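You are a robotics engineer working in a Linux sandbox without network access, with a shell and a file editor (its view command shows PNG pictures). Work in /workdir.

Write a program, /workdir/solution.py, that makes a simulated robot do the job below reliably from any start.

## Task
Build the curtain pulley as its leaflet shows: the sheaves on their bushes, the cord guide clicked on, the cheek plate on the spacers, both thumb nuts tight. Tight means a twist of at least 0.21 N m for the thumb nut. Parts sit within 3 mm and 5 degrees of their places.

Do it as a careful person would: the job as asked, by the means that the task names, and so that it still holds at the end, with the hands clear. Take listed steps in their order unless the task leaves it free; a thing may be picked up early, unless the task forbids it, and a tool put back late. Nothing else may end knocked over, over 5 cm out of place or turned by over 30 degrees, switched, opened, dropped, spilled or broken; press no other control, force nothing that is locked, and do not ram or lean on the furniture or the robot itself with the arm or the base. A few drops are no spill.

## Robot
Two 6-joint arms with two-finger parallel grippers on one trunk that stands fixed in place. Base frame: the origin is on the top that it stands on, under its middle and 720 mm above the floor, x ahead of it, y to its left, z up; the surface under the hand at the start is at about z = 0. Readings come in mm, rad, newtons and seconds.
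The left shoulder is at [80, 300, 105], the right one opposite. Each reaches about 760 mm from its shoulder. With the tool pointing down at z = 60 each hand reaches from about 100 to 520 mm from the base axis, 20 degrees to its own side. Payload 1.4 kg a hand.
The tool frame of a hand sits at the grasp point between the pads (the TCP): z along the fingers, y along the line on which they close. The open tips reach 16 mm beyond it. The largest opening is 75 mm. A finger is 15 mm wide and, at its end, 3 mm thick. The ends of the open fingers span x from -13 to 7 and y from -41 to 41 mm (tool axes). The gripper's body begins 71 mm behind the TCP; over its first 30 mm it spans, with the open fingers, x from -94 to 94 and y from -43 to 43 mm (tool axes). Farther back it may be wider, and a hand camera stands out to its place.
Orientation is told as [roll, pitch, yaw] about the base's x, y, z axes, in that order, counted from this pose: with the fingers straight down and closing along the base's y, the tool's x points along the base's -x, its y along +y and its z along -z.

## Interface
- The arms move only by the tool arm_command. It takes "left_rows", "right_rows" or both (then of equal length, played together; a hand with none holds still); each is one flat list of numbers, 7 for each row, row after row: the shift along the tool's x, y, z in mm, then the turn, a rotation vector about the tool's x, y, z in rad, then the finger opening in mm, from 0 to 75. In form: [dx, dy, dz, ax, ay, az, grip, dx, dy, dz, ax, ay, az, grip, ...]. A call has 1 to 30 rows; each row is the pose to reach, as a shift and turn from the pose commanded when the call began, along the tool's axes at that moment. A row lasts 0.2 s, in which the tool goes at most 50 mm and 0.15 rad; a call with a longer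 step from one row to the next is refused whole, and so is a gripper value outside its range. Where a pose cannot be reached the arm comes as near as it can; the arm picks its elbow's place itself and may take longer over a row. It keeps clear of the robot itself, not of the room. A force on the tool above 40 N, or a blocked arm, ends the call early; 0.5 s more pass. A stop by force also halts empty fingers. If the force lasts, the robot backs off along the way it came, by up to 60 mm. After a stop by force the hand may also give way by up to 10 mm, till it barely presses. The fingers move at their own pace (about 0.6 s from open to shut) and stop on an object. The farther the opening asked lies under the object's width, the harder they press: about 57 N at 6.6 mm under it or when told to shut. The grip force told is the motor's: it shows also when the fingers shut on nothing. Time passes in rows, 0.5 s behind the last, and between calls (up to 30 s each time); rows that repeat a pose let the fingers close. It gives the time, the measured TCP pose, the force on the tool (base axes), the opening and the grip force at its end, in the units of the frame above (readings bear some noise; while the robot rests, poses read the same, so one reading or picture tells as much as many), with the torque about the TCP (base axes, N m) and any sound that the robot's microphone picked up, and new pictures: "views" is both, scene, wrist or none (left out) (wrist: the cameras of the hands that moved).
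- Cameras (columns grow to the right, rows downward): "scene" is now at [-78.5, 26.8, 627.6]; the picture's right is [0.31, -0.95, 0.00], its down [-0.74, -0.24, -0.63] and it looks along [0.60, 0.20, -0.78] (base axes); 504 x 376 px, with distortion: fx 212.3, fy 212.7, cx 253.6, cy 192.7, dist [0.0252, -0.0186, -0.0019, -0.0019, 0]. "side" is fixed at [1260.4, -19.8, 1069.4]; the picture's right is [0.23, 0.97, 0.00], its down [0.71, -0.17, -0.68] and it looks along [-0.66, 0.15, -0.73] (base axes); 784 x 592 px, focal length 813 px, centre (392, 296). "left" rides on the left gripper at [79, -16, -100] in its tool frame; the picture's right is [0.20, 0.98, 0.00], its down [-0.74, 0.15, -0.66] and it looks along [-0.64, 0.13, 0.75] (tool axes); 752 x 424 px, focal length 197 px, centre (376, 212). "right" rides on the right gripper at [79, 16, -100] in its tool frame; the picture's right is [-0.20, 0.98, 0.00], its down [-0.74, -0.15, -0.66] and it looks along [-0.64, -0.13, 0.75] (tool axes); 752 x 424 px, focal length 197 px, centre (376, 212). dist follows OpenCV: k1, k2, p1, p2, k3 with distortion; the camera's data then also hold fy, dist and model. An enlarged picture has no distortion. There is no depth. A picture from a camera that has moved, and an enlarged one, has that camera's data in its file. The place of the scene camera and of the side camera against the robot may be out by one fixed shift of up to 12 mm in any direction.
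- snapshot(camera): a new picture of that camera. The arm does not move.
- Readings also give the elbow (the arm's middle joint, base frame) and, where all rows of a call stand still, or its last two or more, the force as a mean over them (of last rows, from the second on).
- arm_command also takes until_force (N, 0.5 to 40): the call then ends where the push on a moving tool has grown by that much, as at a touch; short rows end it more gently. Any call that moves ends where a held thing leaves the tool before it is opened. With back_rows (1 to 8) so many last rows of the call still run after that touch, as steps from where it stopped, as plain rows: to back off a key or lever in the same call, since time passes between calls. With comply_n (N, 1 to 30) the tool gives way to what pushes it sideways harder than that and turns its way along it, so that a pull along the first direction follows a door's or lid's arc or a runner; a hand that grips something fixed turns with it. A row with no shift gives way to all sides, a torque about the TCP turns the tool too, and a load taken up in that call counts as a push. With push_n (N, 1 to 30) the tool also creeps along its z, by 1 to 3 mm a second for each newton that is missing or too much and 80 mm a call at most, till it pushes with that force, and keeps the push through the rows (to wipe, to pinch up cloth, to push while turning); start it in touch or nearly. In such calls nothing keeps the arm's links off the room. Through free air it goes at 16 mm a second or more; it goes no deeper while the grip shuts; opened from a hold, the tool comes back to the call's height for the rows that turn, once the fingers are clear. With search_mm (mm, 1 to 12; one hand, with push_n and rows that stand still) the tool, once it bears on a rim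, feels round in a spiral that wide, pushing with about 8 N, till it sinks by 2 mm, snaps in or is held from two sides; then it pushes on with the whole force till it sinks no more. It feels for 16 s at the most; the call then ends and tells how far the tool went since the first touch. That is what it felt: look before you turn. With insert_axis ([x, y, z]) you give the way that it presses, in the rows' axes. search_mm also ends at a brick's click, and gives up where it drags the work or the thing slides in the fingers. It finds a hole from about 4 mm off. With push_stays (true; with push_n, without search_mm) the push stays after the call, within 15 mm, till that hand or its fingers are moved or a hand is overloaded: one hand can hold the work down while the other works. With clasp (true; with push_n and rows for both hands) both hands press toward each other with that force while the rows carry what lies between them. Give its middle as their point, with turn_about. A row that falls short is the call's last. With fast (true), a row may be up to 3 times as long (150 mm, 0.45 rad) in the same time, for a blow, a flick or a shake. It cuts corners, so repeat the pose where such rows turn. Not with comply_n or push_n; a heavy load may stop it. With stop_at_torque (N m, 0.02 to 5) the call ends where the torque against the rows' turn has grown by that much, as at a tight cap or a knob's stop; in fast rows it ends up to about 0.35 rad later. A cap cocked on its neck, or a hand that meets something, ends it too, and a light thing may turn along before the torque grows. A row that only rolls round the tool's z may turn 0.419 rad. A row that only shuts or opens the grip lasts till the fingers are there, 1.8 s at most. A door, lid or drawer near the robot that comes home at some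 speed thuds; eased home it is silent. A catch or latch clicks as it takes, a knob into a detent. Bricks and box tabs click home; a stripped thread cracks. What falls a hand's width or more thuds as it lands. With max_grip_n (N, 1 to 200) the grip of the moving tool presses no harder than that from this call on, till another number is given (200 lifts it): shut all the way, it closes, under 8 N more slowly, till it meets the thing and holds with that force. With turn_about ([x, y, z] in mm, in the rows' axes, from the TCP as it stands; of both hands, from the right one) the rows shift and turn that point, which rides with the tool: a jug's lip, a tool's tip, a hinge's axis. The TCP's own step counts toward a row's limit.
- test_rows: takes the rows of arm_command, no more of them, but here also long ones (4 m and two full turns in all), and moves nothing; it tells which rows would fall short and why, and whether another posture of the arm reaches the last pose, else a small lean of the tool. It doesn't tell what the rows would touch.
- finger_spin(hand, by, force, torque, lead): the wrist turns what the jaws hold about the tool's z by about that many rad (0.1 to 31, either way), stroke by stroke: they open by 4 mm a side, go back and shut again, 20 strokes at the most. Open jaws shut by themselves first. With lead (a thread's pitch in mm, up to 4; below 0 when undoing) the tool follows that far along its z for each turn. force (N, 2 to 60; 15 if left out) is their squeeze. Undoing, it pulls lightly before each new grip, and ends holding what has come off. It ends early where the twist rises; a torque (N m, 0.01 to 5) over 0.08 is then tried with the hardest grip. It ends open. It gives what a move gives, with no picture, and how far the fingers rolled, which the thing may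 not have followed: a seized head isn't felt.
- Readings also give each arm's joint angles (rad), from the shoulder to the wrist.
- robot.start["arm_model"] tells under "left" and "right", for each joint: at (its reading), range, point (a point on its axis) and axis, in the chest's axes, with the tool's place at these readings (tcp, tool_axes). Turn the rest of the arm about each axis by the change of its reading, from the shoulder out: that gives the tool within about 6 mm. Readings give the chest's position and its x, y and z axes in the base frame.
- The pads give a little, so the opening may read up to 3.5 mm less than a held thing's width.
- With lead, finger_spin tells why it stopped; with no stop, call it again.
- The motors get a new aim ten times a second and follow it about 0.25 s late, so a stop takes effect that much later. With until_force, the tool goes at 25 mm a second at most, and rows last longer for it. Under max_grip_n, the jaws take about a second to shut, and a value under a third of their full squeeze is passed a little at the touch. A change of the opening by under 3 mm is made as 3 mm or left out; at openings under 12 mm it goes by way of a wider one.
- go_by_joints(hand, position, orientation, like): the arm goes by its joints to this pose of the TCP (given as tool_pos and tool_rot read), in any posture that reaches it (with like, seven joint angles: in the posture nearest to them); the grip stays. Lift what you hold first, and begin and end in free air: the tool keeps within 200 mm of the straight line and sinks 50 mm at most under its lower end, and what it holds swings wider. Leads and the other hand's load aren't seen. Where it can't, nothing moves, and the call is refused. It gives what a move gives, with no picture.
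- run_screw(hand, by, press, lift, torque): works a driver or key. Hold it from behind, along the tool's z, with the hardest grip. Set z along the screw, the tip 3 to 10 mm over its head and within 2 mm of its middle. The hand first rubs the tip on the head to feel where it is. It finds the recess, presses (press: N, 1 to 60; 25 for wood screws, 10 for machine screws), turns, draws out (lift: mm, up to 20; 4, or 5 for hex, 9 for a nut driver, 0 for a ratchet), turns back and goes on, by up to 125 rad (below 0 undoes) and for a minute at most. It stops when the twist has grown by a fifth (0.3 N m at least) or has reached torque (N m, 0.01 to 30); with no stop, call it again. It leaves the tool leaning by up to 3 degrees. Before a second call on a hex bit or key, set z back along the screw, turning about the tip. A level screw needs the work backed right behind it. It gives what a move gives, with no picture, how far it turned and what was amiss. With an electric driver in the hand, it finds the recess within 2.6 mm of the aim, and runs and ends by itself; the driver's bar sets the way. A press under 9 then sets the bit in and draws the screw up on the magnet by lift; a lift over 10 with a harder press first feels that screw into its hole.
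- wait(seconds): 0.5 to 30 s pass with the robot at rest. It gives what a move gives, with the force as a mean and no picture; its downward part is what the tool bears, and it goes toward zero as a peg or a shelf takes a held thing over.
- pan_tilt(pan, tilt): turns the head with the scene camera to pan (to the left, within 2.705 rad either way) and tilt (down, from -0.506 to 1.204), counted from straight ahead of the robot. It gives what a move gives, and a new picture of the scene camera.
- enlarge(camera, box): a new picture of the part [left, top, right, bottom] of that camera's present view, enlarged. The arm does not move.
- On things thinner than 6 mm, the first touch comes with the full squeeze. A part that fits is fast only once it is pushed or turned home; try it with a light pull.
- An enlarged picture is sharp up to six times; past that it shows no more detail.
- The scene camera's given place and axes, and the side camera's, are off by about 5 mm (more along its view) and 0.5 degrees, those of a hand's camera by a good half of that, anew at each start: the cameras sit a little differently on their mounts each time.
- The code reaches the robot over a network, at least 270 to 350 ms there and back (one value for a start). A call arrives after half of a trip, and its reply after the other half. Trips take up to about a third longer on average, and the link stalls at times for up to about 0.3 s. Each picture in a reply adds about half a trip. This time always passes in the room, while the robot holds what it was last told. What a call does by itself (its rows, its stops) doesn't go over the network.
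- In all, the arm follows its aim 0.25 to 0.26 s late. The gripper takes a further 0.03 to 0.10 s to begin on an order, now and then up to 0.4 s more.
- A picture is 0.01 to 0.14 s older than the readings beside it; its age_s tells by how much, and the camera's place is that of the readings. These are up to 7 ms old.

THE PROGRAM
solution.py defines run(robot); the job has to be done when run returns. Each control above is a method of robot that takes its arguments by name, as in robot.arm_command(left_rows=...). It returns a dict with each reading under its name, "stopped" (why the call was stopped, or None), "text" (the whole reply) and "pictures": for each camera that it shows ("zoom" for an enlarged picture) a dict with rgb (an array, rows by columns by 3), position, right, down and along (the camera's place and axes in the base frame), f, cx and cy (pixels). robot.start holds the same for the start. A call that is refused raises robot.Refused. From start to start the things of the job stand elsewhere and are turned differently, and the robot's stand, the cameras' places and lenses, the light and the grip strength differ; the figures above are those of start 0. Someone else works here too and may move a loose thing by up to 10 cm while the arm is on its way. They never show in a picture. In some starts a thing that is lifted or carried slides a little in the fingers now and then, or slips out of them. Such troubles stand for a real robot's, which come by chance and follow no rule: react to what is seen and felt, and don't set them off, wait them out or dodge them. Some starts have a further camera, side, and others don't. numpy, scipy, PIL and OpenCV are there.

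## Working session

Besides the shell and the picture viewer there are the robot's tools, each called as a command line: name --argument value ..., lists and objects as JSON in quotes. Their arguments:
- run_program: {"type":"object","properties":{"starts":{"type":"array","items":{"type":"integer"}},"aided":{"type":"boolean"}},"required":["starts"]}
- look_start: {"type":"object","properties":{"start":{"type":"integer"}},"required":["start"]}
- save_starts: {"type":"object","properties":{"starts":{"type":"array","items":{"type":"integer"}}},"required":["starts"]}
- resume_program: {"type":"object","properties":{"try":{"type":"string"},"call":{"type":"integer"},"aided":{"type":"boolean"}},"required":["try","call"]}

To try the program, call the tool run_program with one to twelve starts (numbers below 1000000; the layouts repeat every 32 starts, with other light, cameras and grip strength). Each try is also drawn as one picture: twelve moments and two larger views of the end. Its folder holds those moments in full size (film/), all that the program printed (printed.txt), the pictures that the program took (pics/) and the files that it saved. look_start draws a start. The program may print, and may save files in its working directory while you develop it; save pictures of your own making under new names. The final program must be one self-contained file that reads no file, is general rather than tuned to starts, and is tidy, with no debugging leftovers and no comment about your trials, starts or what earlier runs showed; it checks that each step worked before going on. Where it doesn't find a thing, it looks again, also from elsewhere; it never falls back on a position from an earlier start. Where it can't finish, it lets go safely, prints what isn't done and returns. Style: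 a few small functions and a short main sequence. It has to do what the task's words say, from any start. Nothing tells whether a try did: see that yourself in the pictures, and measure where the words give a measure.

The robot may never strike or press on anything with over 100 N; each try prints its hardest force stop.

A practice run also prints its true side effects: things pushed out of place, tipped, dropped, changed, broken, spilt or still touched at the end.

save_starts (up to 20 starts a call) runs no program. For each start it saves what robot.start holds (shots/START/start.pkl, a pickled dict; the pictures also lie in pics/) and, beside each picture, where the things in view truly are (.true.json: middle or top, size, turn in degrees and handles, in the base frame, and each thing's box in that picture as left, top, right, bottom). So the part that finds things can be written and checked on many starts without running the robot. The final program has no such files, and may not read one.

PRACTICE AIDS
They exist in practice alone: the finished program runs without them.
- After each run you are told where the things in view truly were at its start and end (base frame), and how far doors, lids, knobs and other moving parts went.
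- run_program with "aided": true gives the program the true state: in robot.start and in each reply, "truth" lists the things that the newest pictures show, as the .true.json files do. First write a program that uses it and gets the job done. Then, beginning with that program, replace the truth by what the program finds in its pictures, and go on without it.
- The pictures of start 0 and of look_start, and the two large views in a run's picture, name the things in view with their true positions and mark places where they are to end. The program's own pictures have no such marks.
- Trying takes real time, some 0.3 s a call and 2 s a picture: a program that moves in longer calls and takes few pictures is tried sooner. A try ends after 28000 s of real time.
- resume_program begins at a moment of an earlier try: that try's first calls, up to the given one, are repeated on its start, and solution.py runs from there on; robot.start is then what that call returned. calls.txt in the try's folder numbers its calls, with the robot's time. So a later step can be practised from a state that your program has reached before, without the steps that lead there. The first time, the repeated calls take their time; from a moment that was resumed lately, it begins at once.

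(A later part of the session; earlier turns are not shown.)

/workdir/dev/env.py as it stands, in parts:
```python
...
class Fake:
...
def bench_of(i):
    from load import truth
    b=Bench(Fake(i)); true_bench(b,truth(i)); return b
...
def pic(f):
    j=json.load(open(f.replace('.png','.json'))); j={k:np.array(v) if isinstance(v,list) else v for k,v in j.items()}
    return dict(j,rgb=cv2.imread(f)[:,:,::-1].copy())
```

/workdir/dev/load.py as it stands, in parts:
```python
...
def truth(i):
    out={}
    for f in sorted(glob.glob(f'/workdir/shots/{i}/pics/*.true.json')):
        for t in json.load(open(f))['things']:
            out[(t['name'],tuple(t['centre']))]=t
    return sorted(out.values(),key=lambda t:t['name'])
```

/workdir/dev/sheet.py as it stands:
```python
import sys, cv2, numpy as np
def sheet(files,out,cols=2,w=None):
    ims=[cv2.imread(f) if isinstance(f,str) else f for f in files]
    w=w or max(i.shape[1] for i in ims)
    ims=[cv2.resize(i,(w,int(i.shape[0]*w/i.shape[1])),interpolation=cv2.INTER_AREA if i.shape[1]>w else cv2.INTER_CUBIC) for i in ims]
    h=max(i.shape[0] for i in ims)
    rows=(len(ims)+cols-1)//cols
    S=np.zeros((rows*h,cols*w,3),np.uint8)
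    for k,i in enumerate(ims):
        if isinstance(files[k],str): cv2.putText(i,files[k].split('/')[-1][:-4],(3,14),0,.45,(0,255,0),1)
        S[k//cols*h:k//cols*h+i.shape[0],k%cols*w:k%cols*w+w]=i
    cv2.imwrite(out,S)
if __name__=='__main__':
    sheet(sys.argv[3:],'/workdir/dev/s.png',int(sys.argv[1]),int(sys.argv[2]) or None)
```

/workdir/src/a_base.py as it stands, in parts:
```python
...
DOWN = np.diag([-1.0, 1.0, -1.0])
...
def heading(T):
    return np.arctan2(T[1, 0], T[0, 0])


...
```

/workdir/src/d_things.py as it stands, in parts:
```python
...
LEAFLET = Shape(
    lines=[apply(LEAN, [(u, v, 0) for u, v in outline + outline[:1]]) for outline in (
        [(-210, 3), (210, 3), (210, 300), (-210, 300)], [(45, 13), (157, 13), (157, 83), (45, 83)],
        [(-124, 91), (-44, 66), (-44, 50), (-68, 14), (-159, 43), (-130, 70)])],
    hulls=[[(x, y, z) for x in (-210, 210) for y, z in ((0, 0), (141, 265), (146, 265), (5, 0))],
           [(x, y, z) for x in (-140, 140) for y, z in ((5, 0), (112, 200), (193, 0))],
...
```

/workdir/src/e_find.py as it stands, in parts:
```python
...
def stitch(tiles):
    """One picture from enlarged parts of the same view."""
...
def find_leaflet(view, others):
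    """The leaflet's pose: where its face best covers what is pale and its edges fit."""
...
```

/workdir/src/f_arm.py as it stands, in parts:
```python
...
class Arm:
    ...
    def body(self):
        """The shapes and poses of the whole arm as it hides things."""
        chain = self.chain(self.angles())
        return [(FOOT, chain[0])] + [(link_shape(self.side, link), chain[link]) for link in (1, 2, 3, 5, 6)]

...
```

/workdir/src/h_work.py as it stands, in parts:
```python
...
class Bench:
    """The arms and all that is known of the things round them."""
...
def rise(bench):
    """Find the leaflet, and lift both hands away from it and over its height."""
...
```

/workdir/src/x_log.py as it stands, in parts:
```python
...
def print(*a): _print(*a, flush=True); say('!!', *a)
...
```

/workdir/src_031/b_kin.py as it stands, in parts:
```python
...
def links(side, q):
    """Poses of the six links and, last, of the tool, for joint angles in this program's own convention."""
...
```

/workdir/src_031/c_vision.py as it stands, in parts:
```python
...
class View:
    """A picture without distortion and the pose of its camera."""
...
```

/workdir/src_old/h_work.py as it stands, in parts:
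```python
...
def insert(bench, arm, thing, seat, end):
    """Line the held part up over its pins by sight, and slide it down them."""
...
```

```bash
cd /workdir && cat src/w_main.py src/x_log.py; cat dev/ts.sh; cat dev/env.py
```

```text
def withdraw(bench):
    """Lift the hands out from among the things, the empty ones open, and park the arms."""
    for arm in bench.arms:
        if arm.load and arm.grip(0) < 10:
            arm.load = None
        if arm.tool()[2, 3] < 95:
            if not arm.load:
                arm.grip(max(arm.gap, arm.value("finger_gap") + 10))
            arm.move(backed(arm.tool(), HOVER), pace=0.4)
    bench.park(*bench.arms)


def take_stock(bench):
    """Find out afresh where everything is, and be ready with both hands empty."""
    if LEAFLET not in bench.fixtures:
        rise(bench)
    withdraw(bench)
    shown = survey(bench)
    for arm in bench.arms:
        if arm.load:
            put_aside(bench, arm)
    for arm in bench.arms:
        if arm.doubt:
            tune(bench, arm)
    return shown


def do_step(bench, seat):
    """Seat one part. After any trouble, take stock and go on from how things then are."""
    for arm in bench.arms:
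        arm.heard = ""
    for attempt in range(7):
        try:
            there = False
            if attempt or bench.frame is None:
                shown = take_stock(bench)
                there = attempt and seat.kind in bench.missing() and settle(bench, come_over(bench, seat, 10).arm, seat)
                if not there:
                    explore(bench, shown)
            if not (there or settle(bench, put_on(bench, seat), seat)):
                raise Failure(f"the {seat.kind.name} is not seen on its pins")
            if seat.kind is NUT:
                tighten(bench, seat)
            return bench.seated.append(seat)
        except Failure as trouble:
            print(f"Trouble: {trouble}.")
    raise Failure(f"the {seat.kind.name} could not be fitted")


def run(robot):
    bench = Bench(robot)
    try:
        for seat in STEPS:
            do_step(bench, seat)
        print("The pulley is built.")
    except (Failure, robot.Refused) as trouble:
        print(f"Stopped: {trouble}. Not done: {', '.join(seat.kind.name for seat in STEPS if seat not in bench.seated)}.")
    with contextlib.suppress(Failure, robot.Refused):
        for arm in bench.arms:
            if arm.load and arm.grip(0) > 10:
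                put_aside(bench, arm)
        if bench.frame is not None:
            withdraw(bench)


# ---- development only ----
import pickle, time, os, sys, traceback
np.set_printoptions(precision=2, suppress=True, linewidth=220)
LOG, FITS, SHOT = [], [], [0]
NAMES = {id(k.shape): k.name for k in (BUSH, RED, SPACER, GUIDE, PLATE, NUT)}; NAMES[id(FRAME)] = 'frame'; NAMES[id(LEAFLET)] = 'leaflet'
TRUE = {'bronze bush':BUSH,'red sheave wheel':RED,'white sheave wheel':WHITE,'spacer sleeve':SPACER,'cord guide':GUIDE,'cheek plate':PLATE,'thumb nut':NUT}
CLOCK = [0]
_print = print
def print(*a): _print(*a, flush=True); say('!!', *a)
TRACE = open('trace.txt', 'w')
def say(*a): _print('%6.1f' % CLOCK[0], *a, flush=True, file=TRACE)
def vec(D): return np.r_[D[:3, 3], np.degrees(turn_of(D))]
def shot(view, shape, T, others, score, tag):
    im = view.rgb[:, :, ::-1].copy(); _, px, _ = view.outline(shape, T, others)
    if im.shape[1] < 376: k = 2; im = cv2.resize(im, None, fx=2, fy=2, interpolation=cv2.INTER_CUBIC)
    else: k = 1
    for u in (px + .5) * k - .5: cv2.circle(im, (int(round(u[0] * 4)), int(round(u[1] * 4))), 2, (0, 255, 0), -1, cv2.LINE_8, 2)
    SHOT[0] += 1; cv2.imwrite('f%03d_%s_%02.0f.jpg' % (SHOT[0], tag.replace(' ', ''), score * 100), im, [1, 88]); return SHOT[0]
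DEPTH = [0]
def logged(name):
    f = globals()[name]
    def g(views, shape, T, *a, **k):
        DEPTH[0] += 1
        try: r = f(views, shape, T, *a, **k)
        finally: DEPTH[0] -= 1
        if DEPTH[0] == 0:
            V = views if isinstance(views, list) else [views]; T0 = T[0] if isinstance(T, list) else T
            others = k.get('others', a[1] if name == 'refine' and len(a) > 1 else a[2] if name == 'best_fit' and len(a) > 2 else ())
            if name == 'polish': others = a[1]
            tag = NAMES.get(id(shape), 'hand')
            if name != 'polish' and tag not in ('hand', 'frame'): return r
            n = [shot(v, shape, r[0], others, r[1], tag) for v in V[:1]]
            say('   fit', tag, n, '%.2f' % r[1], vec(inv(T0) @ r[0]))
        return r
    globals()[name] = g
logged('refine'); logged('best_fit'); logged('polish')
def quiet(name):
    f = globals()[name]
    def g(*a, **k):
        DEPTH[0] += 1
        try: return f(*a, **k)
        finally: DEPTH[0] -= 1
    globals()[name] = g
def traced(name):
    f = globals()[name]
    def g(*a, **k):
        say(name, *[x.name if isinstance(x, (Arm, Kind)) else x.kind.name if isinstance(x, Thing) else (x.kind.name, x.place) if isinstance(x, Seat) else round(x, 2) if isinstance(x, (int, float)) else '' for x in a]); t = time.process_time()
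        r = f(*a, **k)
        if isinstance(r, (float, bool, np.bool_)) or time.process_time() - t > 8: say(' ', name, '->', r if isinstance(r, (float, bool, np.bool_)) else '', 'cpu %.0f' % (time.process_time() - t))
        return r
    globals()[name] = g
_move, _follow, _grip = Arm.move, Arm.follow, Arm.grip
def move(self, T, within=None, **k):
    r = _move(self, T, within, **k); D = self.tool()
    say('   move', T[:3, 3].round(1), 'off', (D[:3, 3] - T[:3, 3]).round(1), np.degrees(turn_of(D[:3, :3] @ T[:3, :3].T)).round(1), 'F', self.value('contact_force'), 'gap', self.value('finger_gap')); return r
def follow(self, *a, **k):
    r = _follow(self, *a, **k); CLOCK[0] = self.reply['clock']
    if r: say('   STOPPED', r[:70])
    LOG.append((self.side, joints(self.side, self.aim), self.angles(), self.value('contact_force'), self.value('ft_torque')))
    if 'push_n' in k: say('   PUSH', self.tool()[:3, 3], self.value('contact_force'), self.reply['text'].split('clock')[0][:400])
    for line in self.reply['text'].split('\n'):
        if any(w in line for w in ('sound', 'heard', 'short')): say('   TEXT', line[:200])
    return r
def grip(self, gap):
    r = _grip(self, gap)
    if gap < 1: say('   grip', r, self.value('gripper_force'))
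    return r
_push = Arm.push
def push(self, *P, **k):
    r = _push(self, *P, **k); D = self.tool(); T = P[-1]
    say('   push', T[:3, 3].round(1), 'off', (D[:3, 3] - T[:3, 3]).round(1), np.degrees(turn_of(D[:3, :3] @ T[:3, :3].T)).round(1), 'F', np.max(k.get('force', 0)), self.value('contact_force'), 'T', self.value('ft_torque')); return r
Arm.move, Arm.follow, Arm.grip, Arm.push = move, follow, grip, push
def true_bench(bench, truth):
    bench.loose = []
    for t in truth:
        T = yawed(np.radians(t['yaw']), np.array(t['centre']) * (1, 1, 0))
        if t['name'] in TRUE:
            k = TRUE[t['name']]; bench.loose.append(Thing(k, k.rests[int(t['tilt'] > 45)], shifted(T, EZ * t['foot_top_z'][0])))
        elif t['name'] == 'pulley frame': bench.frame = T @ pose((0, 1, 0))
        elif t['name'] == 'batten rest': bench.fixtures[REST] = T
        elif 'curtain' in t['name']: bench.fixtures[LEAFLET] = T @ pose((0, -96.5, 0))
import io, base64, zlib
class Counted:
    def __init__(s, robot, n=0): s._r, s.n, s.start, s.Refused = robot, n, robot.start, robot.Refused
    def __getattr__(s, name):
        f = getattr(s._r, name)
        def g(*a, **k):
            r = f(*a, **k); s.n += 1
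            if 'clock' in r: CLOCK[0] = r['clock']
            return r
        return g
STATIC = dict(FRAME=FRAME, LEAFLET=LEAFLET, REST=REST, MAST=MAST, BEHIND=BEHIND, **{k.name: k for k in TRUE.values()}, **{'s' + k.name: k.shape for k in TRUE.values()}, **{'seat%d' % i: s for i, s in enumerate(STEPS)}, **{'r%d' % i + k.name: r for k in TRUE.values() for i, r in enumerate(k.rests)})
class Pk(pickle.Pickler):
    def persistent_id(s, o):
        if isinstance(o, Counted): return 'robot'
        if isinstance(o, View): return None
        for n, v in STATIC.items():
            if v is o: return n
def state_of(o): return {k: v for k, v in o.__dict__.items()}
def checkpoint(bench, tag):
    arms = [dict(a.__dict__, heard='', lens=dict(f=a.lens.f, centre=a.lens.centre, size=a.lens.size), reply={k: v for k, v in a.reply.items() if k not in ('pictures', 'truth', 'arm_model')}) for a in bench.arms]
    d = dict({k: v for k, v in bench.__dict__.items() if k not in ('arms', 'loose')}, arms=arms, loose=[t.__dict__ for t in bench.loose], n=bench.robot.n)
    b = io.BytesIO(); Pk(b).dump(d); open('ck_%03d_%s.txt' % (bench.robot.n, tag.replace(' ', '')), 'wb').write(base64.b64encode(zlib.compress(b.getvalue())))
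    say('CHECKPOINT', bench.robot.n, tag)
def restore(robot, text):
    class Un(pickle.Unpickler):
        def persistent_load(s, n): return robot if n == 'robot' else STATIC[n]
    def make(c, d): o = c.__new__(c); o.__dict__.update(d); return o
    d = Un(io.BytesIO(zlib.decompress(base64.b64decode(text)))).load(); robot.n = d.pop('n')
    d['arms'] = [make(Arm, dict(a, lens=make(View, a['lens']))) for a in d['arms']]; d['loose'] = [make(Thing, t) for t in d['loose']]
    for a in d['arms']: a.aim = a.reading()
    return make(Bench, d)
def tell(arm, *names):
    t = arm.robot.snapshot(camera=arm.name).get('truth', [])
    for x in t:
        if any(n in x['name'] for n in names): say('   TRUTH', x['name'], x['centre'], 'yaw', x['yaw'], 'tilt', x['tilt'], x['foot_top_z'], {k: v for k, v in x.items() if k not in ('name', 'centre', 'yaw', 'tilt', 'foot_top_z', 'box', 'size')})
def outside(robot, place, radius, tag, camera='side'):
    if camera not in robot.start['pictures'] and camera != 'scene': camera = 'scene'
    v = View(robot.snapshot(camera=camera)['pictures'][camera]); c = v.project(np.array(place, float)); h = max(radius * v.f / norm(place - v.camera[:3, 3]), v.size[1] / 12)
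    p = robot.enlarge(camera=camera, box=[int(a) for a in (c[0] - h * 1.33, c[1] - h, c[0] + h * 1.33, c[1] + h)])['pictures']['zoom']
    SHOT[0] += 1; cv2.imwrite('f%03d_out_%s.jpg' % (SHOT[0], tag), p['rgb'][:, :, ::-1])

_sight, _see_seated = sight, see_seated
def sight(bench, arm, seat):
    G, h = _sight(bench, arm, seat); D = inv(G) @ arm.tool() @ arm.load[1]
    say('  sight', D[:3, 3].round(1), 'tilt', np.degrees(turn_of(D)).round(1)); return G, h
def see_seated(bench, arm, seat):
    P, T = _see_seated(bench, arm, seat)
    if T is None: say('  seated NONE'); return P, T
    D = inv(P) @ T; say('  seated', D[:3, 3].round(1), 'tilt', np.degrees(D[:2, 2]).round(1)); return P, T
#!/usr/bin/env python3
# very compact trace: dev/ts.sh RUNDIR...   (one line per step)
import sys,re,glob
def nums(l): return [float(x) for x in re.findall(r'-?\d+\.?\d*',l)]
for d in sys.argv[1:] or [sorted(glob.glob('/workdir/runs/*/'))[-1]]:
    out=d.rstrip('/').split('/')[-1]+':'; low=[]
    for l in open(d+'/trace.txt'):
        w=l.split(); 
        if len(w)<2: continue
        k=w[1]; r=l.split(None,2)[2].strip() if len(w)>2 else ''
        if k=='CHECKPOINT': out+=' |%s%s'%(w[2],w[3][:3] if w[3] not in('cord','cheek','thumb') else w[4][:3])
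        elif k=='plan': out+=' %s%s%s'%(w[2],w[3],w[4] if w[4]!='t0' else '')
        elif k=='sight': out+=' %.0f'%nums(r)[2]
        elif k=='seated': out+=' S%s'%('NONE' if 'NONE' in r else '%.1f'%nums(r)[2])
        elif k=='twisted': out+='' if float(w[3])<.16 else '(T%s)'%w[3]
        elif k=='work_down': out+=' W' if '->' not in l else ''
        elif k in('set_down','put_aside','come_over','survey') and '->' not in l: out+=' <%s>'%k
        elif k=='found': out+=' MISS'+l.split('MISSING')[1].strip() if '[]' not in l else ''
        elif k=='!!': out+=' !!'+r[:110]
        elif k=='STOPPED' and 'changed by as' not in l: out+=' STOP('+r[-45:]+')'
        elif k=='TEXT': out+=' {'+r[:30]+'}'
        elif k=='END': out+=' END'+r
        elif k=='fit' and nums(r.split(']')[1])[0]<.68 and '|' in out: out+=' ?%s%s:%.2f'%(w[2][:3],re.findall(r'\d+',r)[0],nums(r.split(']')[1])[0])
    print(out)
import pickle, sys, glob, json, os
for _f in sorted(glob.glob('/workdir/src/[a-w]_*.py')): exec(compile(open(_f).read(),_f,'exec'))
np.set_printoptions(precision=3,suppress=True,linewidth=160)
def readT(s,h): return pose(s[h+'_tool_pos'],Rotation.from_euler('xyz',s[h+'_tool_rot']).as_matrix()@DOWN)
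from sheet import sheet
def draw(v,items,others=(),k=1,crop=None):
    im=cv2.resize(v.rgb[:,:,::-1].copy(),None,fx=k,fy=k,interpolation=cv2.INTER_CUBIC); allp=[]
    for sh,T in items:
        _,px,_=v.outline(sh,T,others); allp.append(px)
        for u in px: cv2.circle(im,(int(round(((u[0]+.5)*k-.5)*4)),int(round(((u[1]+.5)*k-.5)*4))),2,(0,255,0),-1,cv2.LINE_8,2)
    if crop:
        p=np.vstack(allp)*k
        if len(p):
            c=((p.min(0)+p.max(0))/2).astype(int); h=int(max(p.max(0)-p.min(0))/2*crop)+5
            im=cv2.copyMakeBorder(im,h,h,h,h,0)[c[1]:c[1]+2*h,c[0]:c[0]+2*h]
    return im
TRUE = {'bronze bush':BUSH,'red sheave wheel':RED,'white sheave wheel':WHITE,'spacer sleeve':SPACER,'cord guide':GUIDE,'cheek plate':PLATE,'thumb nut':NUT}
_s=open('/workdir/src/x_log.py').read(); exec(_s[_s.index('def true_bench'):_s.index('import io, base64')])
class Fake:
    def __init__(s,i):
        from load import start
        s.start=start(i)
def bench_of(i):
    from load import truth
    b=Bench(Fake(i)); true_bench(b,truth(i)); return b
def load_ck(f):
    g=globals(); cwd=os.getcwd(); g['CLOCK']=[0]
    if 'restore' not in g: exec(_s[_s.index('import io, base64'):_s.index('def tell')],g)
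    class R: pass
    return restore(R(),open(f).read())
def pic(f):
    j=json.load(open(f.replace('.png','.json'))); j={k:np.array(v) if isinstance(v,list) else v for k,v in j.items()}
    return dict(j,rgb=cv2.imread(f)[:,:,::-1].copy())
```

```bash
cd /workdir && ls runs | tail -15; ls runs/033_start37 | head -30; ls runs/033_start63 runs/033_start63/pics; cat runs/033_start63/calls.txt; nproc; free -g
```

```text
028_start1
029_start1
030_start1
031_start1
032_start47
033_start32
033_start34
033_start35
033_start37
033_start45
033_start48
033_start54
033_start58
033_start61
033_start63
calls.txt
ck_103_bush.txt
ck_137_redsheave.txt
ck_202_whitesheave.txt
ck_259_spacer.txt
ck_293_spacer.txt
ck_348_cordguide.txt
f001_survey.jpg
f002_hand_82.jpg
f003_frame_33.jpg
f004_frame_88.jpg
f005_hand_80.jpg
f006_frame_88.jpg
f007_frame_90.jpg
f008_frame_88.jpg
f009_frame_90.jpg
f010_frame_88.jpg
f011_frame_88.jpg
f012_frame_90.jpg
f013_frame_88.jpg
f014_frame_90.jpg
f015_frame_88.jpg
f016_frame_90.jpg
f017_frame_88.jpg
f018_frame_90.jpg
f019_frame_84.jpg
f020_frame_88.jpg
f021_frame_90.jpg
f022_frame_88.jpg
f023_frame_90.jpg
runs/033_start63:
calls.txt
film
film.png
pics
printed.txt
solution.py
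trace.txt

runs/033_start63/pics:
000_left.json
000_left.png
000_right.json
000_right.png
000_scene.json
000_scene.png
000_side.json
000_side.png
001_scene.json
001_scene.png
002_zoom.json
002_zoom.png
1 1.4 s pan_tilt
2 1.9 s enlarge
2
               total        used        free      shared  buff/cache   available
Mem:               3           0           3           0           0           3
Swap:              0           0           0
```

```bash
cd /workdir && cat runs/033_start63/printed.txt; cat runs/033_start63/pics/002_zoom.json; cat dev/t_rise.py; cat dev/load.py; cat runs/033_start63/pics/001_scene.json
```

```text
{"position": [-82.0, -0.1, 618.7], "right": [-0.0016, -1.0, 0.0], "down": [-0.8418, 0.0014, -0.5398], "along": [0.5398, -0.0009, -0.8418], "f": 206.9, "cx": 251.0, "cy": 191.5, "age_s": 0.111}from env import *
from load import truth,start
import time
class Kin(Arm):
    def follow(s,path,*a,**k):
        s.log=getattr(s,'log',[])+list(path); T=links(s.side,path[-1])[-1]
        s.reply=dict(s.reply,**{s.name+'_tool_pos':T[:3,3],s.name+'_tool_rot':Rotation.from_matrix(T[:3,:3]@DOWN).as_euler('xyz')})
for i in map(int,sys.argv[1:]):
    b=bench_of(i); F,loose,L=b.frame,b.loose,b.fixtures[LEAFLET]; b.frame=None; b.loose=[]; b.fixtures.pop(REST,0)
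    for a in b.arms: a.__class__=Kin
    import env; env.find_leaflet=lambda *a:L; env.scene_view=lambda *a:None; t0=time.time(); out='%d'%i
    rise(b); b.park(*b.arms); a=b.arms[0]; a.doubt=0
    out+=' c '+' '.join('%.0f'%clearance(a,q,[(LEAFLET,L)],75) for q in a.log[:9:2])+' min later %.0f n%d'%(min(clearance(a,q,[(LEAFLET,L)],75) for q in a.log[8:]),len(a.log)); a.doubt=DOUBT
    if F is not None:
        b.frame,b.loose=F,loose; t1=time.time()
        for a in b.arms:
            try:
                V=frame_viewpoints(b,a,6); n=len(a.log)
                for T in V: b.travel(a,T)
                out+=' %s d%.0f-%.0f n%d'%(a.name[0],*np.percentile([norm((T@a.mount)[:3,3]-F[:3,3]) for T in V],(0,100)),len(a.log)-n)
            except Failure as e: out+=' FAIL '+str(e)
    print(out,'t%.0f'%(time.time()-t0),flush=True)
import pickle, json, glob, numpy as np
def start(i): return pickle.load(open(f'/workdir/shots/{i}/start.pkl','rb'))
def truth(i):
    out={}
    for f in sorted(glob.glob(f'/workdir/shots/{i}/pics/*.true.json')):
        for t in json.load(open(f))['things']:
            out[(t['name'],tuple(t['centre']))]=t
    return sorted(out.values(),key=lambda t:t['name'])
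{"position": [-82.0, -0.1, 618.7], "right": [-0.0015, -1.0, 0.0], "down": [-0.8418, 0.0013, -0.5398], "along": [0.5398, -0.0008, -0.8418], "f": 216.1, "cx": 253.6, "cy": 192.7, "fy": 216.5, "dist": [0.0252, -0.0186, -0.0019, -0.0019, 0], "model": "radial", "age_s": 0.118}
```

View /workdir/runs/033_start63/pics/002_zoom.png

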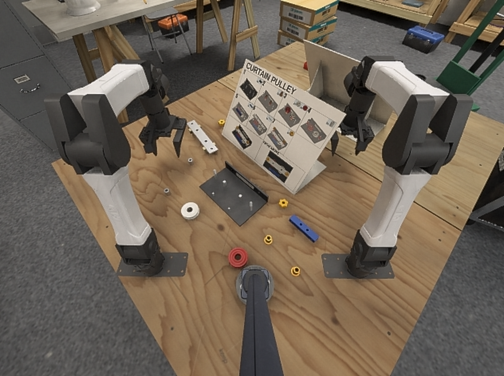

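```bash
cd /workdir/dev && cat > t63.py <<'EOF'
from env import *
from load import truth,start
import time, resource
class Kin(Arm):
    def follow(s,path,*a,**k):
        s.log=getattr(s,'log',[])+list(path); T=links(s.side,path[-1])[-1]
        s.reply=dict(s.reply,**{s.name+'_tool_pos':T[:3,3],s.name+'_tool_rot':Rotation.from_matrix(T[:3,:3]@DOWN).as_euler('xyz')})
b=bench_of(31); L=b.fixtures[LEAFLET]; print(L[:3,3],np.degrees(heading(L)))
b=Bench(Fake(31))
for a in b.arms: a.__class__=Kin
v=View(stitch([pic('/workdir/runs/033_start63/pics/002_zoom.png')]),View(pic('/workdir/runs/033_start63/pics/001_scene.png')).camera)
t=time.time()
T=find_leaflet(v,[link for arm in b.arms for link in arm.body()]); print(T[:3,3],np.degrees(heading(T)),time.time()-t, resource.getrusage(0).ru_maxrss/1e3)
import env; env.find_leaflet=lambda *a:T; env.scene_view=lambda *a:None
t=time.time(); 
try: rise(b)
except Failure as e: print(e)
print(time.time()-t,[len(getattr(a,'log',[])) for a in b.arms])
EOF
timeout 500 python3 t63.py; ls /workdir/runs/033_start63/film
```

```text
[456.187   2.576   0.   ] -137.0
[452.003 -11.129   0.   ] -138.32208177508772 3.93288516998291 1060.76
0.09275460243225098 [20, 7]
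00_0s.png
01_0s.png
02_0s.png
03_1s.png
04_1s.png
05_1s.png
06_1s.png
07_1s.png
08_1s.png
09_2s.png
10_2s.png
11_2s.png
```

```bash
cd /workdir && dev/ts.sh runs/033_start{34,48,61,35,37} | sed 's/.*\(|[0-9]*gui\)/\1/' | cut -c1-900; grep -n "CHECKPOINT" runs/033_start37/trace.txt
```

```text
|403gui l2t10 <set_down> l2 59 24 16 7 W 1 1 1 1 {heard: snap} -0 S0.0 |473pla l5t28 48 36 28 30 20 W 4 -0 S-0.1 |514nut l3 39 26 23 11 W 8 S8.4 S8.7 S8.0 S7.0 S6.6 S6.0 S5.1 S4.9 S4.0 S3.1 S2.9 S2.1 S1.4 S0.9(T0.51) |685nut l4t10 38 31 23 21 21 21 22 24 23 15 W 8 S8.8 S8.6 S7.7 S6.8 S6.4 S6.0 S5.1 S4.7 S4.4 S3.7 S3.1 S2.6 S1.2 S0.8(T0.40) !!The pulley is built. END871
|318gui r7 <set_down> l2 61 24 17 5 W 1 1 1 1 {heard: snap} -0 S-0.4 |388pla l5t28 38 36 28 26 18 W -0 S0.3 |429nut l4t10 37 30 23 11 W 9 S9.0 S8.9 S7.8 S7.3 S6.4 S5.6 S5.4 S5.0 S4.0 S3.4 S3.1 S2.2 S1.4 S1.1(T0.41) |599nut r4t10 36 29 24 21 21 21 21 24 24 21 8 W 8 S8.4 S9.2 S7.9 S7.3 S6.9 S6.1 S5.7 S4.9 S4.2 S3.7 S3.0 S2.3 S1.9 S1.1(T0.54) !!The pulley is built. END799
|310gui r2 <set_down> l3 59 24 17 18 14 8 W 2 1 1 1 1 1 {heard: snap} -0 S-0.8 |396pla l5t10 41 36 29 16 W 3 -0 S-0.2 |431nut l4t10 36 31 23 11 W 8 S8.5 S8.4 S7.7 S7.5 S6.6 S5.6 S5.2 S4.7 S4.1 S3.5 S2.8 S1.8 S1.4 S1.1(T0.46) |602nut l3 34 29 23 13 W 8 S8.8 S14.4 S7.8 S7.3 S6.9 S6.3 S5.2 S4.9 S4.4 S3.9 S3.4 S2.3 S2.0 S1.4(T0.48) !!The pulley is built. END782
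|555gui r1 <set_down> STOP(and): the arm was blocked; the commanded pose) STOP(and): the arm was blocked (forearm on somethi) r4t20 58 24 17 15 2 W 1 1 1 -0 -2 ?fra245:0.63 1 ?fra249:0.61 1 {heard: snap} ?fra253:0.62 0 S0.2 |630pla !!Trouble: no hand can bring the cheek plate to its seat. <survey> !!Trouble: the frame is not to be seen. <survey> !!Trouble: the frame is not to be seen. <survey> !!Trouble: the frame is not to be seen. <survey> !!Trouble: the frame is not to be seen. <survey> !!Trouble: the frame is not to be seen. <survey> !!Trouble: the frame is not to be seen. !!Stopped: the cheek plate could not be fitted. Not done: cheek plate, thumb nut, thumb nut. END946
|348gui r1 <set_down> r2 59 25 15 8 W -0 -0 -0 ?fra199:0.52 -0 ?fra203:0.57 -0 ?fra207:0.57 -0 ?fra211:0.55 -0 ?fra215:0.41 -0 ?fra219:0.37 -0 ?fra223:0.37 1 S-0.2 <come_over> S-0.3 -0 W 0 0 -0 -0 ?fra241:0.53 -0 ?fra245:0.52 -0 ?fra249:0.54 -0 ?fra253:0.43 -0 ?fra257:0.38 -0 ?fra261:0.39 2 ?fra264:0.42 S-0.0 <come_over> S-0.2 -0 W -0 -0 -0 -0 -0 ?fra283:0.60 -0 ?fra287:0.58 -0 ?fra291:0.59 -0 ?fra295:0.46 -0 ?fra299:0.39 1 ?fra302:0.54 S-0.1 <come_over> S-0.2 -0 W -0 -0 -0 -0 ?fra319:0.56 -0 ?fra323:0.56 -0 ?fra327:0.59 -0 ?fra331:0.59 -0 ?fra335:0.52 -0 ?fra339:0.39 1 ?fra342:0.51 S-0.6 <come_over> S-0.3 -0 W -0 0 -0 -0 -0 ?fra361:0.54 -0 ?fra365:0.56 -0 ?fra369:0.48 -0 ?fra373:0.36 -0 ?fra377:0.38 1 ?fra380:0.52 S0.5 !!Trouble: the cord guide does not go down. <survey> !!Trouble: the frame is not to be seen. <survey> !!Trouble: the frame is not to be seen. <survey> !!Trouble: the fram
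91: 213.6 CHECKPOINT 103 bush
127: 257.2 CHECKPOINT 137 red sheave
208: 372.1 CHECKPOINT 202 white sheave
274: 475.1 CHECKPOINT 259 spacer
317: 522.2 CHECKPOINT 293 spacer
377: 607.7 CHECKPOINT 348 cord guide
```

```bash
cd /workdir && awk '/CHECKPOINT 348/{f=1} f' runs/033_start37/trace.txt | cut -c1-190 | head -90
```

```text
 607.7 CHECKPOINT 348 cord guide
 607.7 plan r 1 t0
 607.7 pick  
 634.3    fit cord guide [181] 0.88 [ 0.    0.03 -0.01  0.18  0.01  0.02]
 636.1    move [ 508.7 -134.7   47.2] off [ 0.5 -0.7 -0. ] [0.2 0.1 0.3] F [2.3 0.6 0.6] gap 40.3
 637.2    move [ 508.6 -134.8   33.2] off [-0.1 -0.4  0.3] [-0.2  0.   0.2] F [ 0.9 -0.2  0.9] gap 40.3
 638.2    move [ 508.5 -134.8   25.2] off [ 0.1 -0.5  0.3] [-0.   0.1 -0.4] F [-3.6 -1.1 -0.1] gap 40.3
 639.8    grip 21.1 55.0
 640.9    move [ 508.9 -134.6   60.2] off [-1.7 -0.5 -2.7] [-0.3  0.6  0.2] F [-2.1 -0.8 -1.4] gap 21.1
 640.9 set_down  right  
 646.7    fit cord guide [182] 0.92 [-0.07 -0.86 -0.   -0.65 -0.44 -0.03]
 652.3    move [ 358.  -445.2   29.9] off [-0.3 -0.1  0.7] [ 0.1  0.3 -0.1] F [ 0.3  0.2 -1.8] gap 21.1
 654.4    move [ 358.  -452.1   21.9] off [0.6 0.  1.3] [-0.6  0.2  0.5] F [ 2.  -0.2 -0.2] gap 21.1
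 655.4    push [ 358.6 -452.1   23.2] off [-0.  -1.3  0.1] [-0.5  0.2  0.2] F 0 [0.1 0.5 0.8] T [-0.01 -0.03  0.  ]
 658.7    push [ 358.1 -423.4   60.1] off [-3.6 -2.6 -0.8] [-0.6  1.  -0. ] F 0 [ 0.   0.2 -0.8] T [0.06 0.   0.03]
 658.7 plan r 2 t0
 658.7 pick  
 664.4    fit cord guide [183] 0.90 [-0.01  0.01  0.02  0.04 -0.    0.  ]
 668.4    move [ 357.2 -456.5   44.4] off [-0.3  0.2 -1.2] [ 0.1  0.  -0. ] F [-0.1  0.2 -1. ] gap 35.9
 669.4    move [ 357.2 -456.4   30.4] off [ 1.3 -0.3  4. ] [-0.3 -0.3  0.1] F [ 0.1 -0.4  2.3] gap 35.9
 673.5    move [ 357.2 -456.4   22.4] off [ 0.3  0.2 -1. ] [ 0.2  0.2 -0. ] F [ 0.1  0.2 -1.1] gap 35.9
 675.1    grip 17.2 55.0
 676.1    move [ 357.2 -456.5   57.4] off [-0.7  0.5 -2.1] [ 0.  -0.1 -0.2] F [-2.6  1.1 -1. ] gap 17.2
 680.6 enter  right ('cord guide', (0, -53.0, 8.0))
 680.6    fit cord guide [184] 0.98 [ 0.37  0.22  0.2   0.86 -0.21  0.07]
 680.6    fit frame [185] 0.96 [ 0.93  0.1   0.31  0.04  0.06 -0.2 ]
 680.6   sight [ 1.3  0.9 58.8] tilt [ 0.6 -0.1  0.2]
 684.2    move [314.3 -41.7  52.4] off [ 0.2 -0.1 -0.4] [-0.2  0.1  0.1] F [ 0.1 -0.1 -0.4] gap 17.2
 684.2    fit cord guide [186] 0.96 [ 0.08 -0.05  0.29 -0.   -0.28 -0.12]
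 684.2    fit frame [187] 0.97 [-0.82 -0.38 -0.55  0.39  0.33  0.11]
 684.2   sight [-1.4 -0.9 25.1] tilt [ 0.4  0.2 -0.3]
 686.7    move [313.6 -40.4  43.9] off [-0.  -1.  -0.1] [ 0.1  0.  -0. ] F [2.  2.2 0.1] gap 17.2
 686.7    fit cord guide [188] 0.95 [-0.03  0.01 -0.13  0.05  0.11 -0.02]
 686.7    fit frame [189] 0.96 [ 0.32  0.2   0.76  0.12  0.09 -0.2 ]
 686.7   sight [-0.2  0.8 15.2] tilt [-0.2 -0.3  0.3]
 690.5    push [314.4 -41.1  37.6] off [-2.4  0.3 -1.7] [ 0.1 -0.2  0.1] F 2 [-0.3 -0.4  0.7] T [-0.04 -0.02  0.05]
 690.5    fit cord guide [190] 0.95 [-0.03  0.01  0.07  0.02  0.   -0.03]
 690.5    fit frame [191] 0.97 [-0.22 -1.59 -0.25  0.03 -0.01 -0.15]
 690.5   sight [-0.2  0.5  8.3] tilt [-0.3 -0.2  0. ]
 690.5 work_down  right ('cord guide', (0, -53.0, 8.0))  8.3
 693.8    push [312.6 -40.5  24.6] off [-0.6  0.3  2.8] [ 0.5 -0.8  0.1] F 0 [-0.4 -0.8  1.4] T [0.09 0.02 0.02]
 693.8    fit cord guide [192] 0.95 [ 0.04  0.05 -0.05  0.13 -0.08  0.02]
 693.8    fit frame [193] 0.96 [-0.65 -1.55 -0.51 -0.02  0.02 -0.21]
 693.8   sight [-0.   0.4 -0. ] tilt [-0.7 -0.5  0.2]
 699.0    push [312.7 -40.   24.5] off [-1.  -0.2  2.7] [ 0.5 -0.7  0.2] F 2 [ 0.  -0.8  2.7] T [0.14 0.02 0.  ]
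 699.0    fit cord guide [194] 0.96 [-0.    0.01 -0.01  0.04  0.01 -0.01]
 699.0    fit frame [195] 0.95 [-0.65 -1.84 -0.83 -0.02  0.05 -0.2 ]
 699.0   sight [-0.   0.5 -0. ] tilt [-0.6 -0.5  0.1]
 704.1    push [312.4 -40.   24.2] off [-0.7 -0.3  2.8] [ 0.5 -0.6  0.1] F 5 [1.8 0.  6.4] T [0.19 0.04 0.04]
 704.1    fit cord guide [196] 0.95 [-0.02  0.01  0.03  0.06 -0.01 -0.03]
 704.1    fit frame [197] 0.96 [-0.53 -1.87 -1.01 -0.04  0.05 -0.2 ]
 704.1   sight [ 0.   0.4 -0. ] tilt [-0.6 -0.5  0.1]
 709.2    push [312.4 -40.1  24. ] off [-1.   0.   2.5] [ 0.5 -0.4  0.2] F 8 [ 0.4 -1.2  7.8] T [0.3  0.08 0.06]
 709.2    fit cord guide [198] 0.95 [ 0.06 -0.01 -0.06 -0.02 -0.1   0.02]
 709.2    fit frame [199] 0.52 [ 1.23 -2.48  1.07  1.54  0.03 -0.02]
 709.2    fit frame [200] 0.98 [-0.29 -2.46 -1.8  -0.29  0.08 11.3 ]
 709.2    fit frame [201] 0.96 [ 0.01 -0.02  0.06 -0.02 -0.01 -0.03]
 709.2   sight [ 0.1  0.4 -0.1] tilt [-0.7 -0.6  0.2]
 714.9    push [312.  -40.   23.5] off [-0.7 -0.   2.5] [ 0.5 -0.6  0.2] F 11 [ 0.1 -1.6  9.5] T [0.43 0.08 0.01]
 714.9    fit cord guide [202] 0.97 [-0.03  0.05  0.06  0.08 -0.01  0.  ]
 714.9    fit frame [203] 0.57 [ 0.49 -1.71 -0.15  1.81  0.37  0.14]
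 714.9    fit frame [204] 0.97 [-0.35 -2.63 -2.28 -0.31  0.11 11.37]
 714.9    fit frame [205] 0.96 [ 0.02  0.02  0.05 -0.04 -0.04 -0.08]
 714.9   sight [ 0.   0.5 -0. ] tilt [-0.6 -0.5  0.2]
 720.6    push [311.9 -39.9  23. ] off [-0.8  0.   2.6] [ 0.3 -0.4  0.2] F 14 [ 0.7  0.2 13.5] T [ 0.19  0.17 -0.01]
 720.6    fit cord guide [206] 0.96 [ 0.15 -0.03 -0.13 -0.02 -0.32  0.  ]
 720.6    fit frame [207] 0.57 [ 0.35 -1.85 -0.45  1.8   0.33  0.13]
 720.6    fit frame [208] 0.98 [-0.5  -2.79 -2.63 -0.29  0.09 11.35]
 720.6    fit frame [209] 0.96 [ 0.01  0.02  0.04 -0.02 -0.02 -0.05]
 720.6   sight [ 0.1  0.5 -0.2] tilt [-0.4 -0.6  0.2]
 726.4    push [311.7 -39.7  22.6] off [-0.9  0.4  2.5] [ 0.4 -0.2  0.2] F 17 [ 0.9 -1.1 16.3] T [ 0.35  0.14 -0.03]
 726.4    fit cord guide [210] 0.96 [ 0.03  0.03  0.05  0.09 -0.22 -0.02]
 726.4    fit frame [211] 0.55 [-0.21 -2.24 -0.99  1.5   0.24  0.16]
 726.4    fit frame [212] 0.95 [-0.96 -3.3  -3.26 -0.43  0.11 11.41]
 726.4    fit frame [213] 0.96 [ 0.03  0.01  0.06 -0.02 -0.04 -0.05]
 726.4   sight [ 0.1  0.5 -0.2] tilt [-0.2 -0.6  0.1]
 732.1    push [311.4 -39.2  22. ] off [-0.6 -0.4  2.4] [ 0.3 -0.1  0.2] F 21 [ 1.1 -1.7 20. ] T [0.39 0.21 0.  ]
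 732.1    fit cord guide [214] 0.96 [ 0.12 -0.01 -0.06  0.06 -0.34 -0.01]
 732.1    fit frame [215] 0.41 [-0.57  1.06 -0.53  1.8  -0.76 -1.  ]
 732.1    fit frame [216] 0.97 [-0.59 -3.45 -3.89 -0.49  0.07 11.45]
 732.1    fit frame [217] 0.97 [ 0.    0.03  0.05 -0.03 -0.03 -0.07]
 732.1   sight [ 0.1  0.4 -0.3] tilt [-0.1 -0.6  0.2]
 737.8    push [311.2 -39.5  21.4] off [-0.8 -0.1  2.3] [0.3 0.  0.1] F 25 [-0.1 -1.6 24.5] T [ 0.46  0.24 -0.04]
 737.8    fit cord guide [218] 0.96 [ 0.05  0.04  0.05  0.08 -0.25  0.02]
 737.8    fit frame [219] 0.37 [ 1.52  2.19 -1.57  0.46 -0.27 -0.46]
 737.8    fit frame [220] 0.98 [-0.43 -3.8  -4.7  -0.56  0.03 11.34]
 737.8    fit frame [221] 0.97 [-0.01 -0.01  0.08 -0.04 -0.01 -0.03]
 737.8   sight [ 0.1  0.4 -0.3] tilt [ 0.  -0.6  0.2]
 743.6    push [310.8 -39.5  20.7] off [-1.6 -1.6  0.2] [-0.1  0.5  0.1] F 30 [ 0.6 -0.4 27.6] T [ 0.36  0.26 -0.05]
 743.6    fit cord guide [222] 0.95 [ 0.04  0.11  0.08  0.22 -0.22  0.07]
```

```bash
cd /workdir && ls runs/033_start37 | grep -v '^f[0-9]\|^view\|^ck'; cat runs/033_start37/printed.txt | head -20; python3 - <<'EOF'
import sys; sys.path.insert(0,'dev')
from load import truth
for i in (1,2,16,29,3,5,22,26):
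    t=truth(i)
    print(i,[{k:v for k,v in x.items() if k not in('box','name')} for x in t if 'guide' in x['name']][:1], [(x['centre'],x['yaw']) for x in t if x['name']=='pulley frame'][:1])
EOF
ls runs/033_start37/pics | grep -c png; ls runs/033_start37/f18*; ls dev
```

```text
calls.txt
film
film.png
pics
printed.txt
solution.py
trace.txt
Trouble: the cord guide does not go down.
Trouble: the frame is not to be seen.
Trouble: the frame is not to be seen.
Trouble: the frame is not to be seen.
Trouble: the frame is not to be seen.
Trouble: the frame is not to be seen.
Trouble: the frame is not to be seen.
Stopped: the cord guide could not be fitted. Not done: cord guide, cheek plate, thumb nut, thumb nut.
1 [{'centre': [246.0, -288.0, 9.0], 'size': [104.0, 18.0, 22.0], 'yaw': 141.0, 'tilt': 90, 'foot_top_z': [0.0, 18.0]}] [([359.0, -30.0, 29.0], -90.0)]
2 [{'centre': [495.0, 81.0, 9.0], 'size': [104.0, 18.0, 22.0], 'yaw': 36.0, 'tilt': 90, 'foot_top_z': [0.0, 18.0]}] [([339.0, 114.0, 29.0], -135.0)]
16 [{'centre': [57.0, 71.0, 9.0], 'size': [104.0, 18.0, 22.0], 'yaw': 127.0, 'tilt': 90, 'foot_top_z': [0.0, 18.0]}] [([339.0, 114.0, 29.0], -135.0)]
29 [{'centre': [37.0, -119.0, 9.0], 'size': [104.0, 18.0, 22.0], 'yaw': 157.0, 'tilt': 90, 'foot_top_z': [0.0, 18.0]}] [([339.0, 114.0, 29.0], -135.0)]
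3 [{'centre': [182.0, -142.0, 9.0], 'size': [104.0, 18.0, 22.0], 'yaw': 171.0, 'tilt': 90, 'foot_top_z': [0.0, 18.0]}] [([470.0, -59.0, 29.0], -180.0)]
5 [{'centre': [501.0, -124.0, 9.0], 'size': [104.0, 18.0, 22.0], 'yaw': -53.0, 'tilt': 90, 'foot_top_z': [0.0, 18.0]}] [([359.0, -30.0, 29.0], -90.0)]
22 [{'centre': [140.0, 38.0, 9.0], 'size': [104.0, 18.0, 22.0], 'yaw': -67.0, 'tilt': 90, 'foot_top_z': [0.0, 18.0]}] [([374.0, 149.0, 29.0], -135.0)]
26 [{'centre': [109.0, 163.0, 9.0], 'size': [104.0, 18.0, 22.0], 'yaw': -147.0, 'tilt': 90, 'foot_top_z': [0.0, 18.0]}] []
709
runs/033_start37/f180_spacer_94.jpg
runs/033_start37/f181_cordguide_88.jpg
runs/033_start37/f182_cordguide_92.jpg
runs/033_start37/f183_cordguide_90.jpg
runs/033_start37/f184_cordguide_98.jpg
runs/033_start37/f185_frame_96.jpg
runs/033_start37/f186_cordguide_96.jpg
runs/033_start37/f187_frame_97.jpg
runs/033_start37/f188_cordguide_95.jpg
runs/033_start37/f189_frame_96.jpg
ba.py
build.py
cal1.pkl
cal1.py
cal2.py
cal3.pkl
cal3.py
col.py
env.py
ff.pkl
ff2.pkl
fing2.py
fing3.py
geo2.py
geo3.py
geo4.py
geo5.py
geo6.py
geo_frame.py
layouts.png
layouts.py
load.py
mk.sh
mos.py
s.png
s2.png
sheet.py
t63.py
t_bush.py
t_col.py
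t_dist.py
t_find.py
t_fing.py
t_k.py
t_kin.py
t_leaf.py
t_mos.py
t_one.py
t_plan.py
t_reach.py
t_rise.py
tp.sh
tr.sh
ts.sh
```

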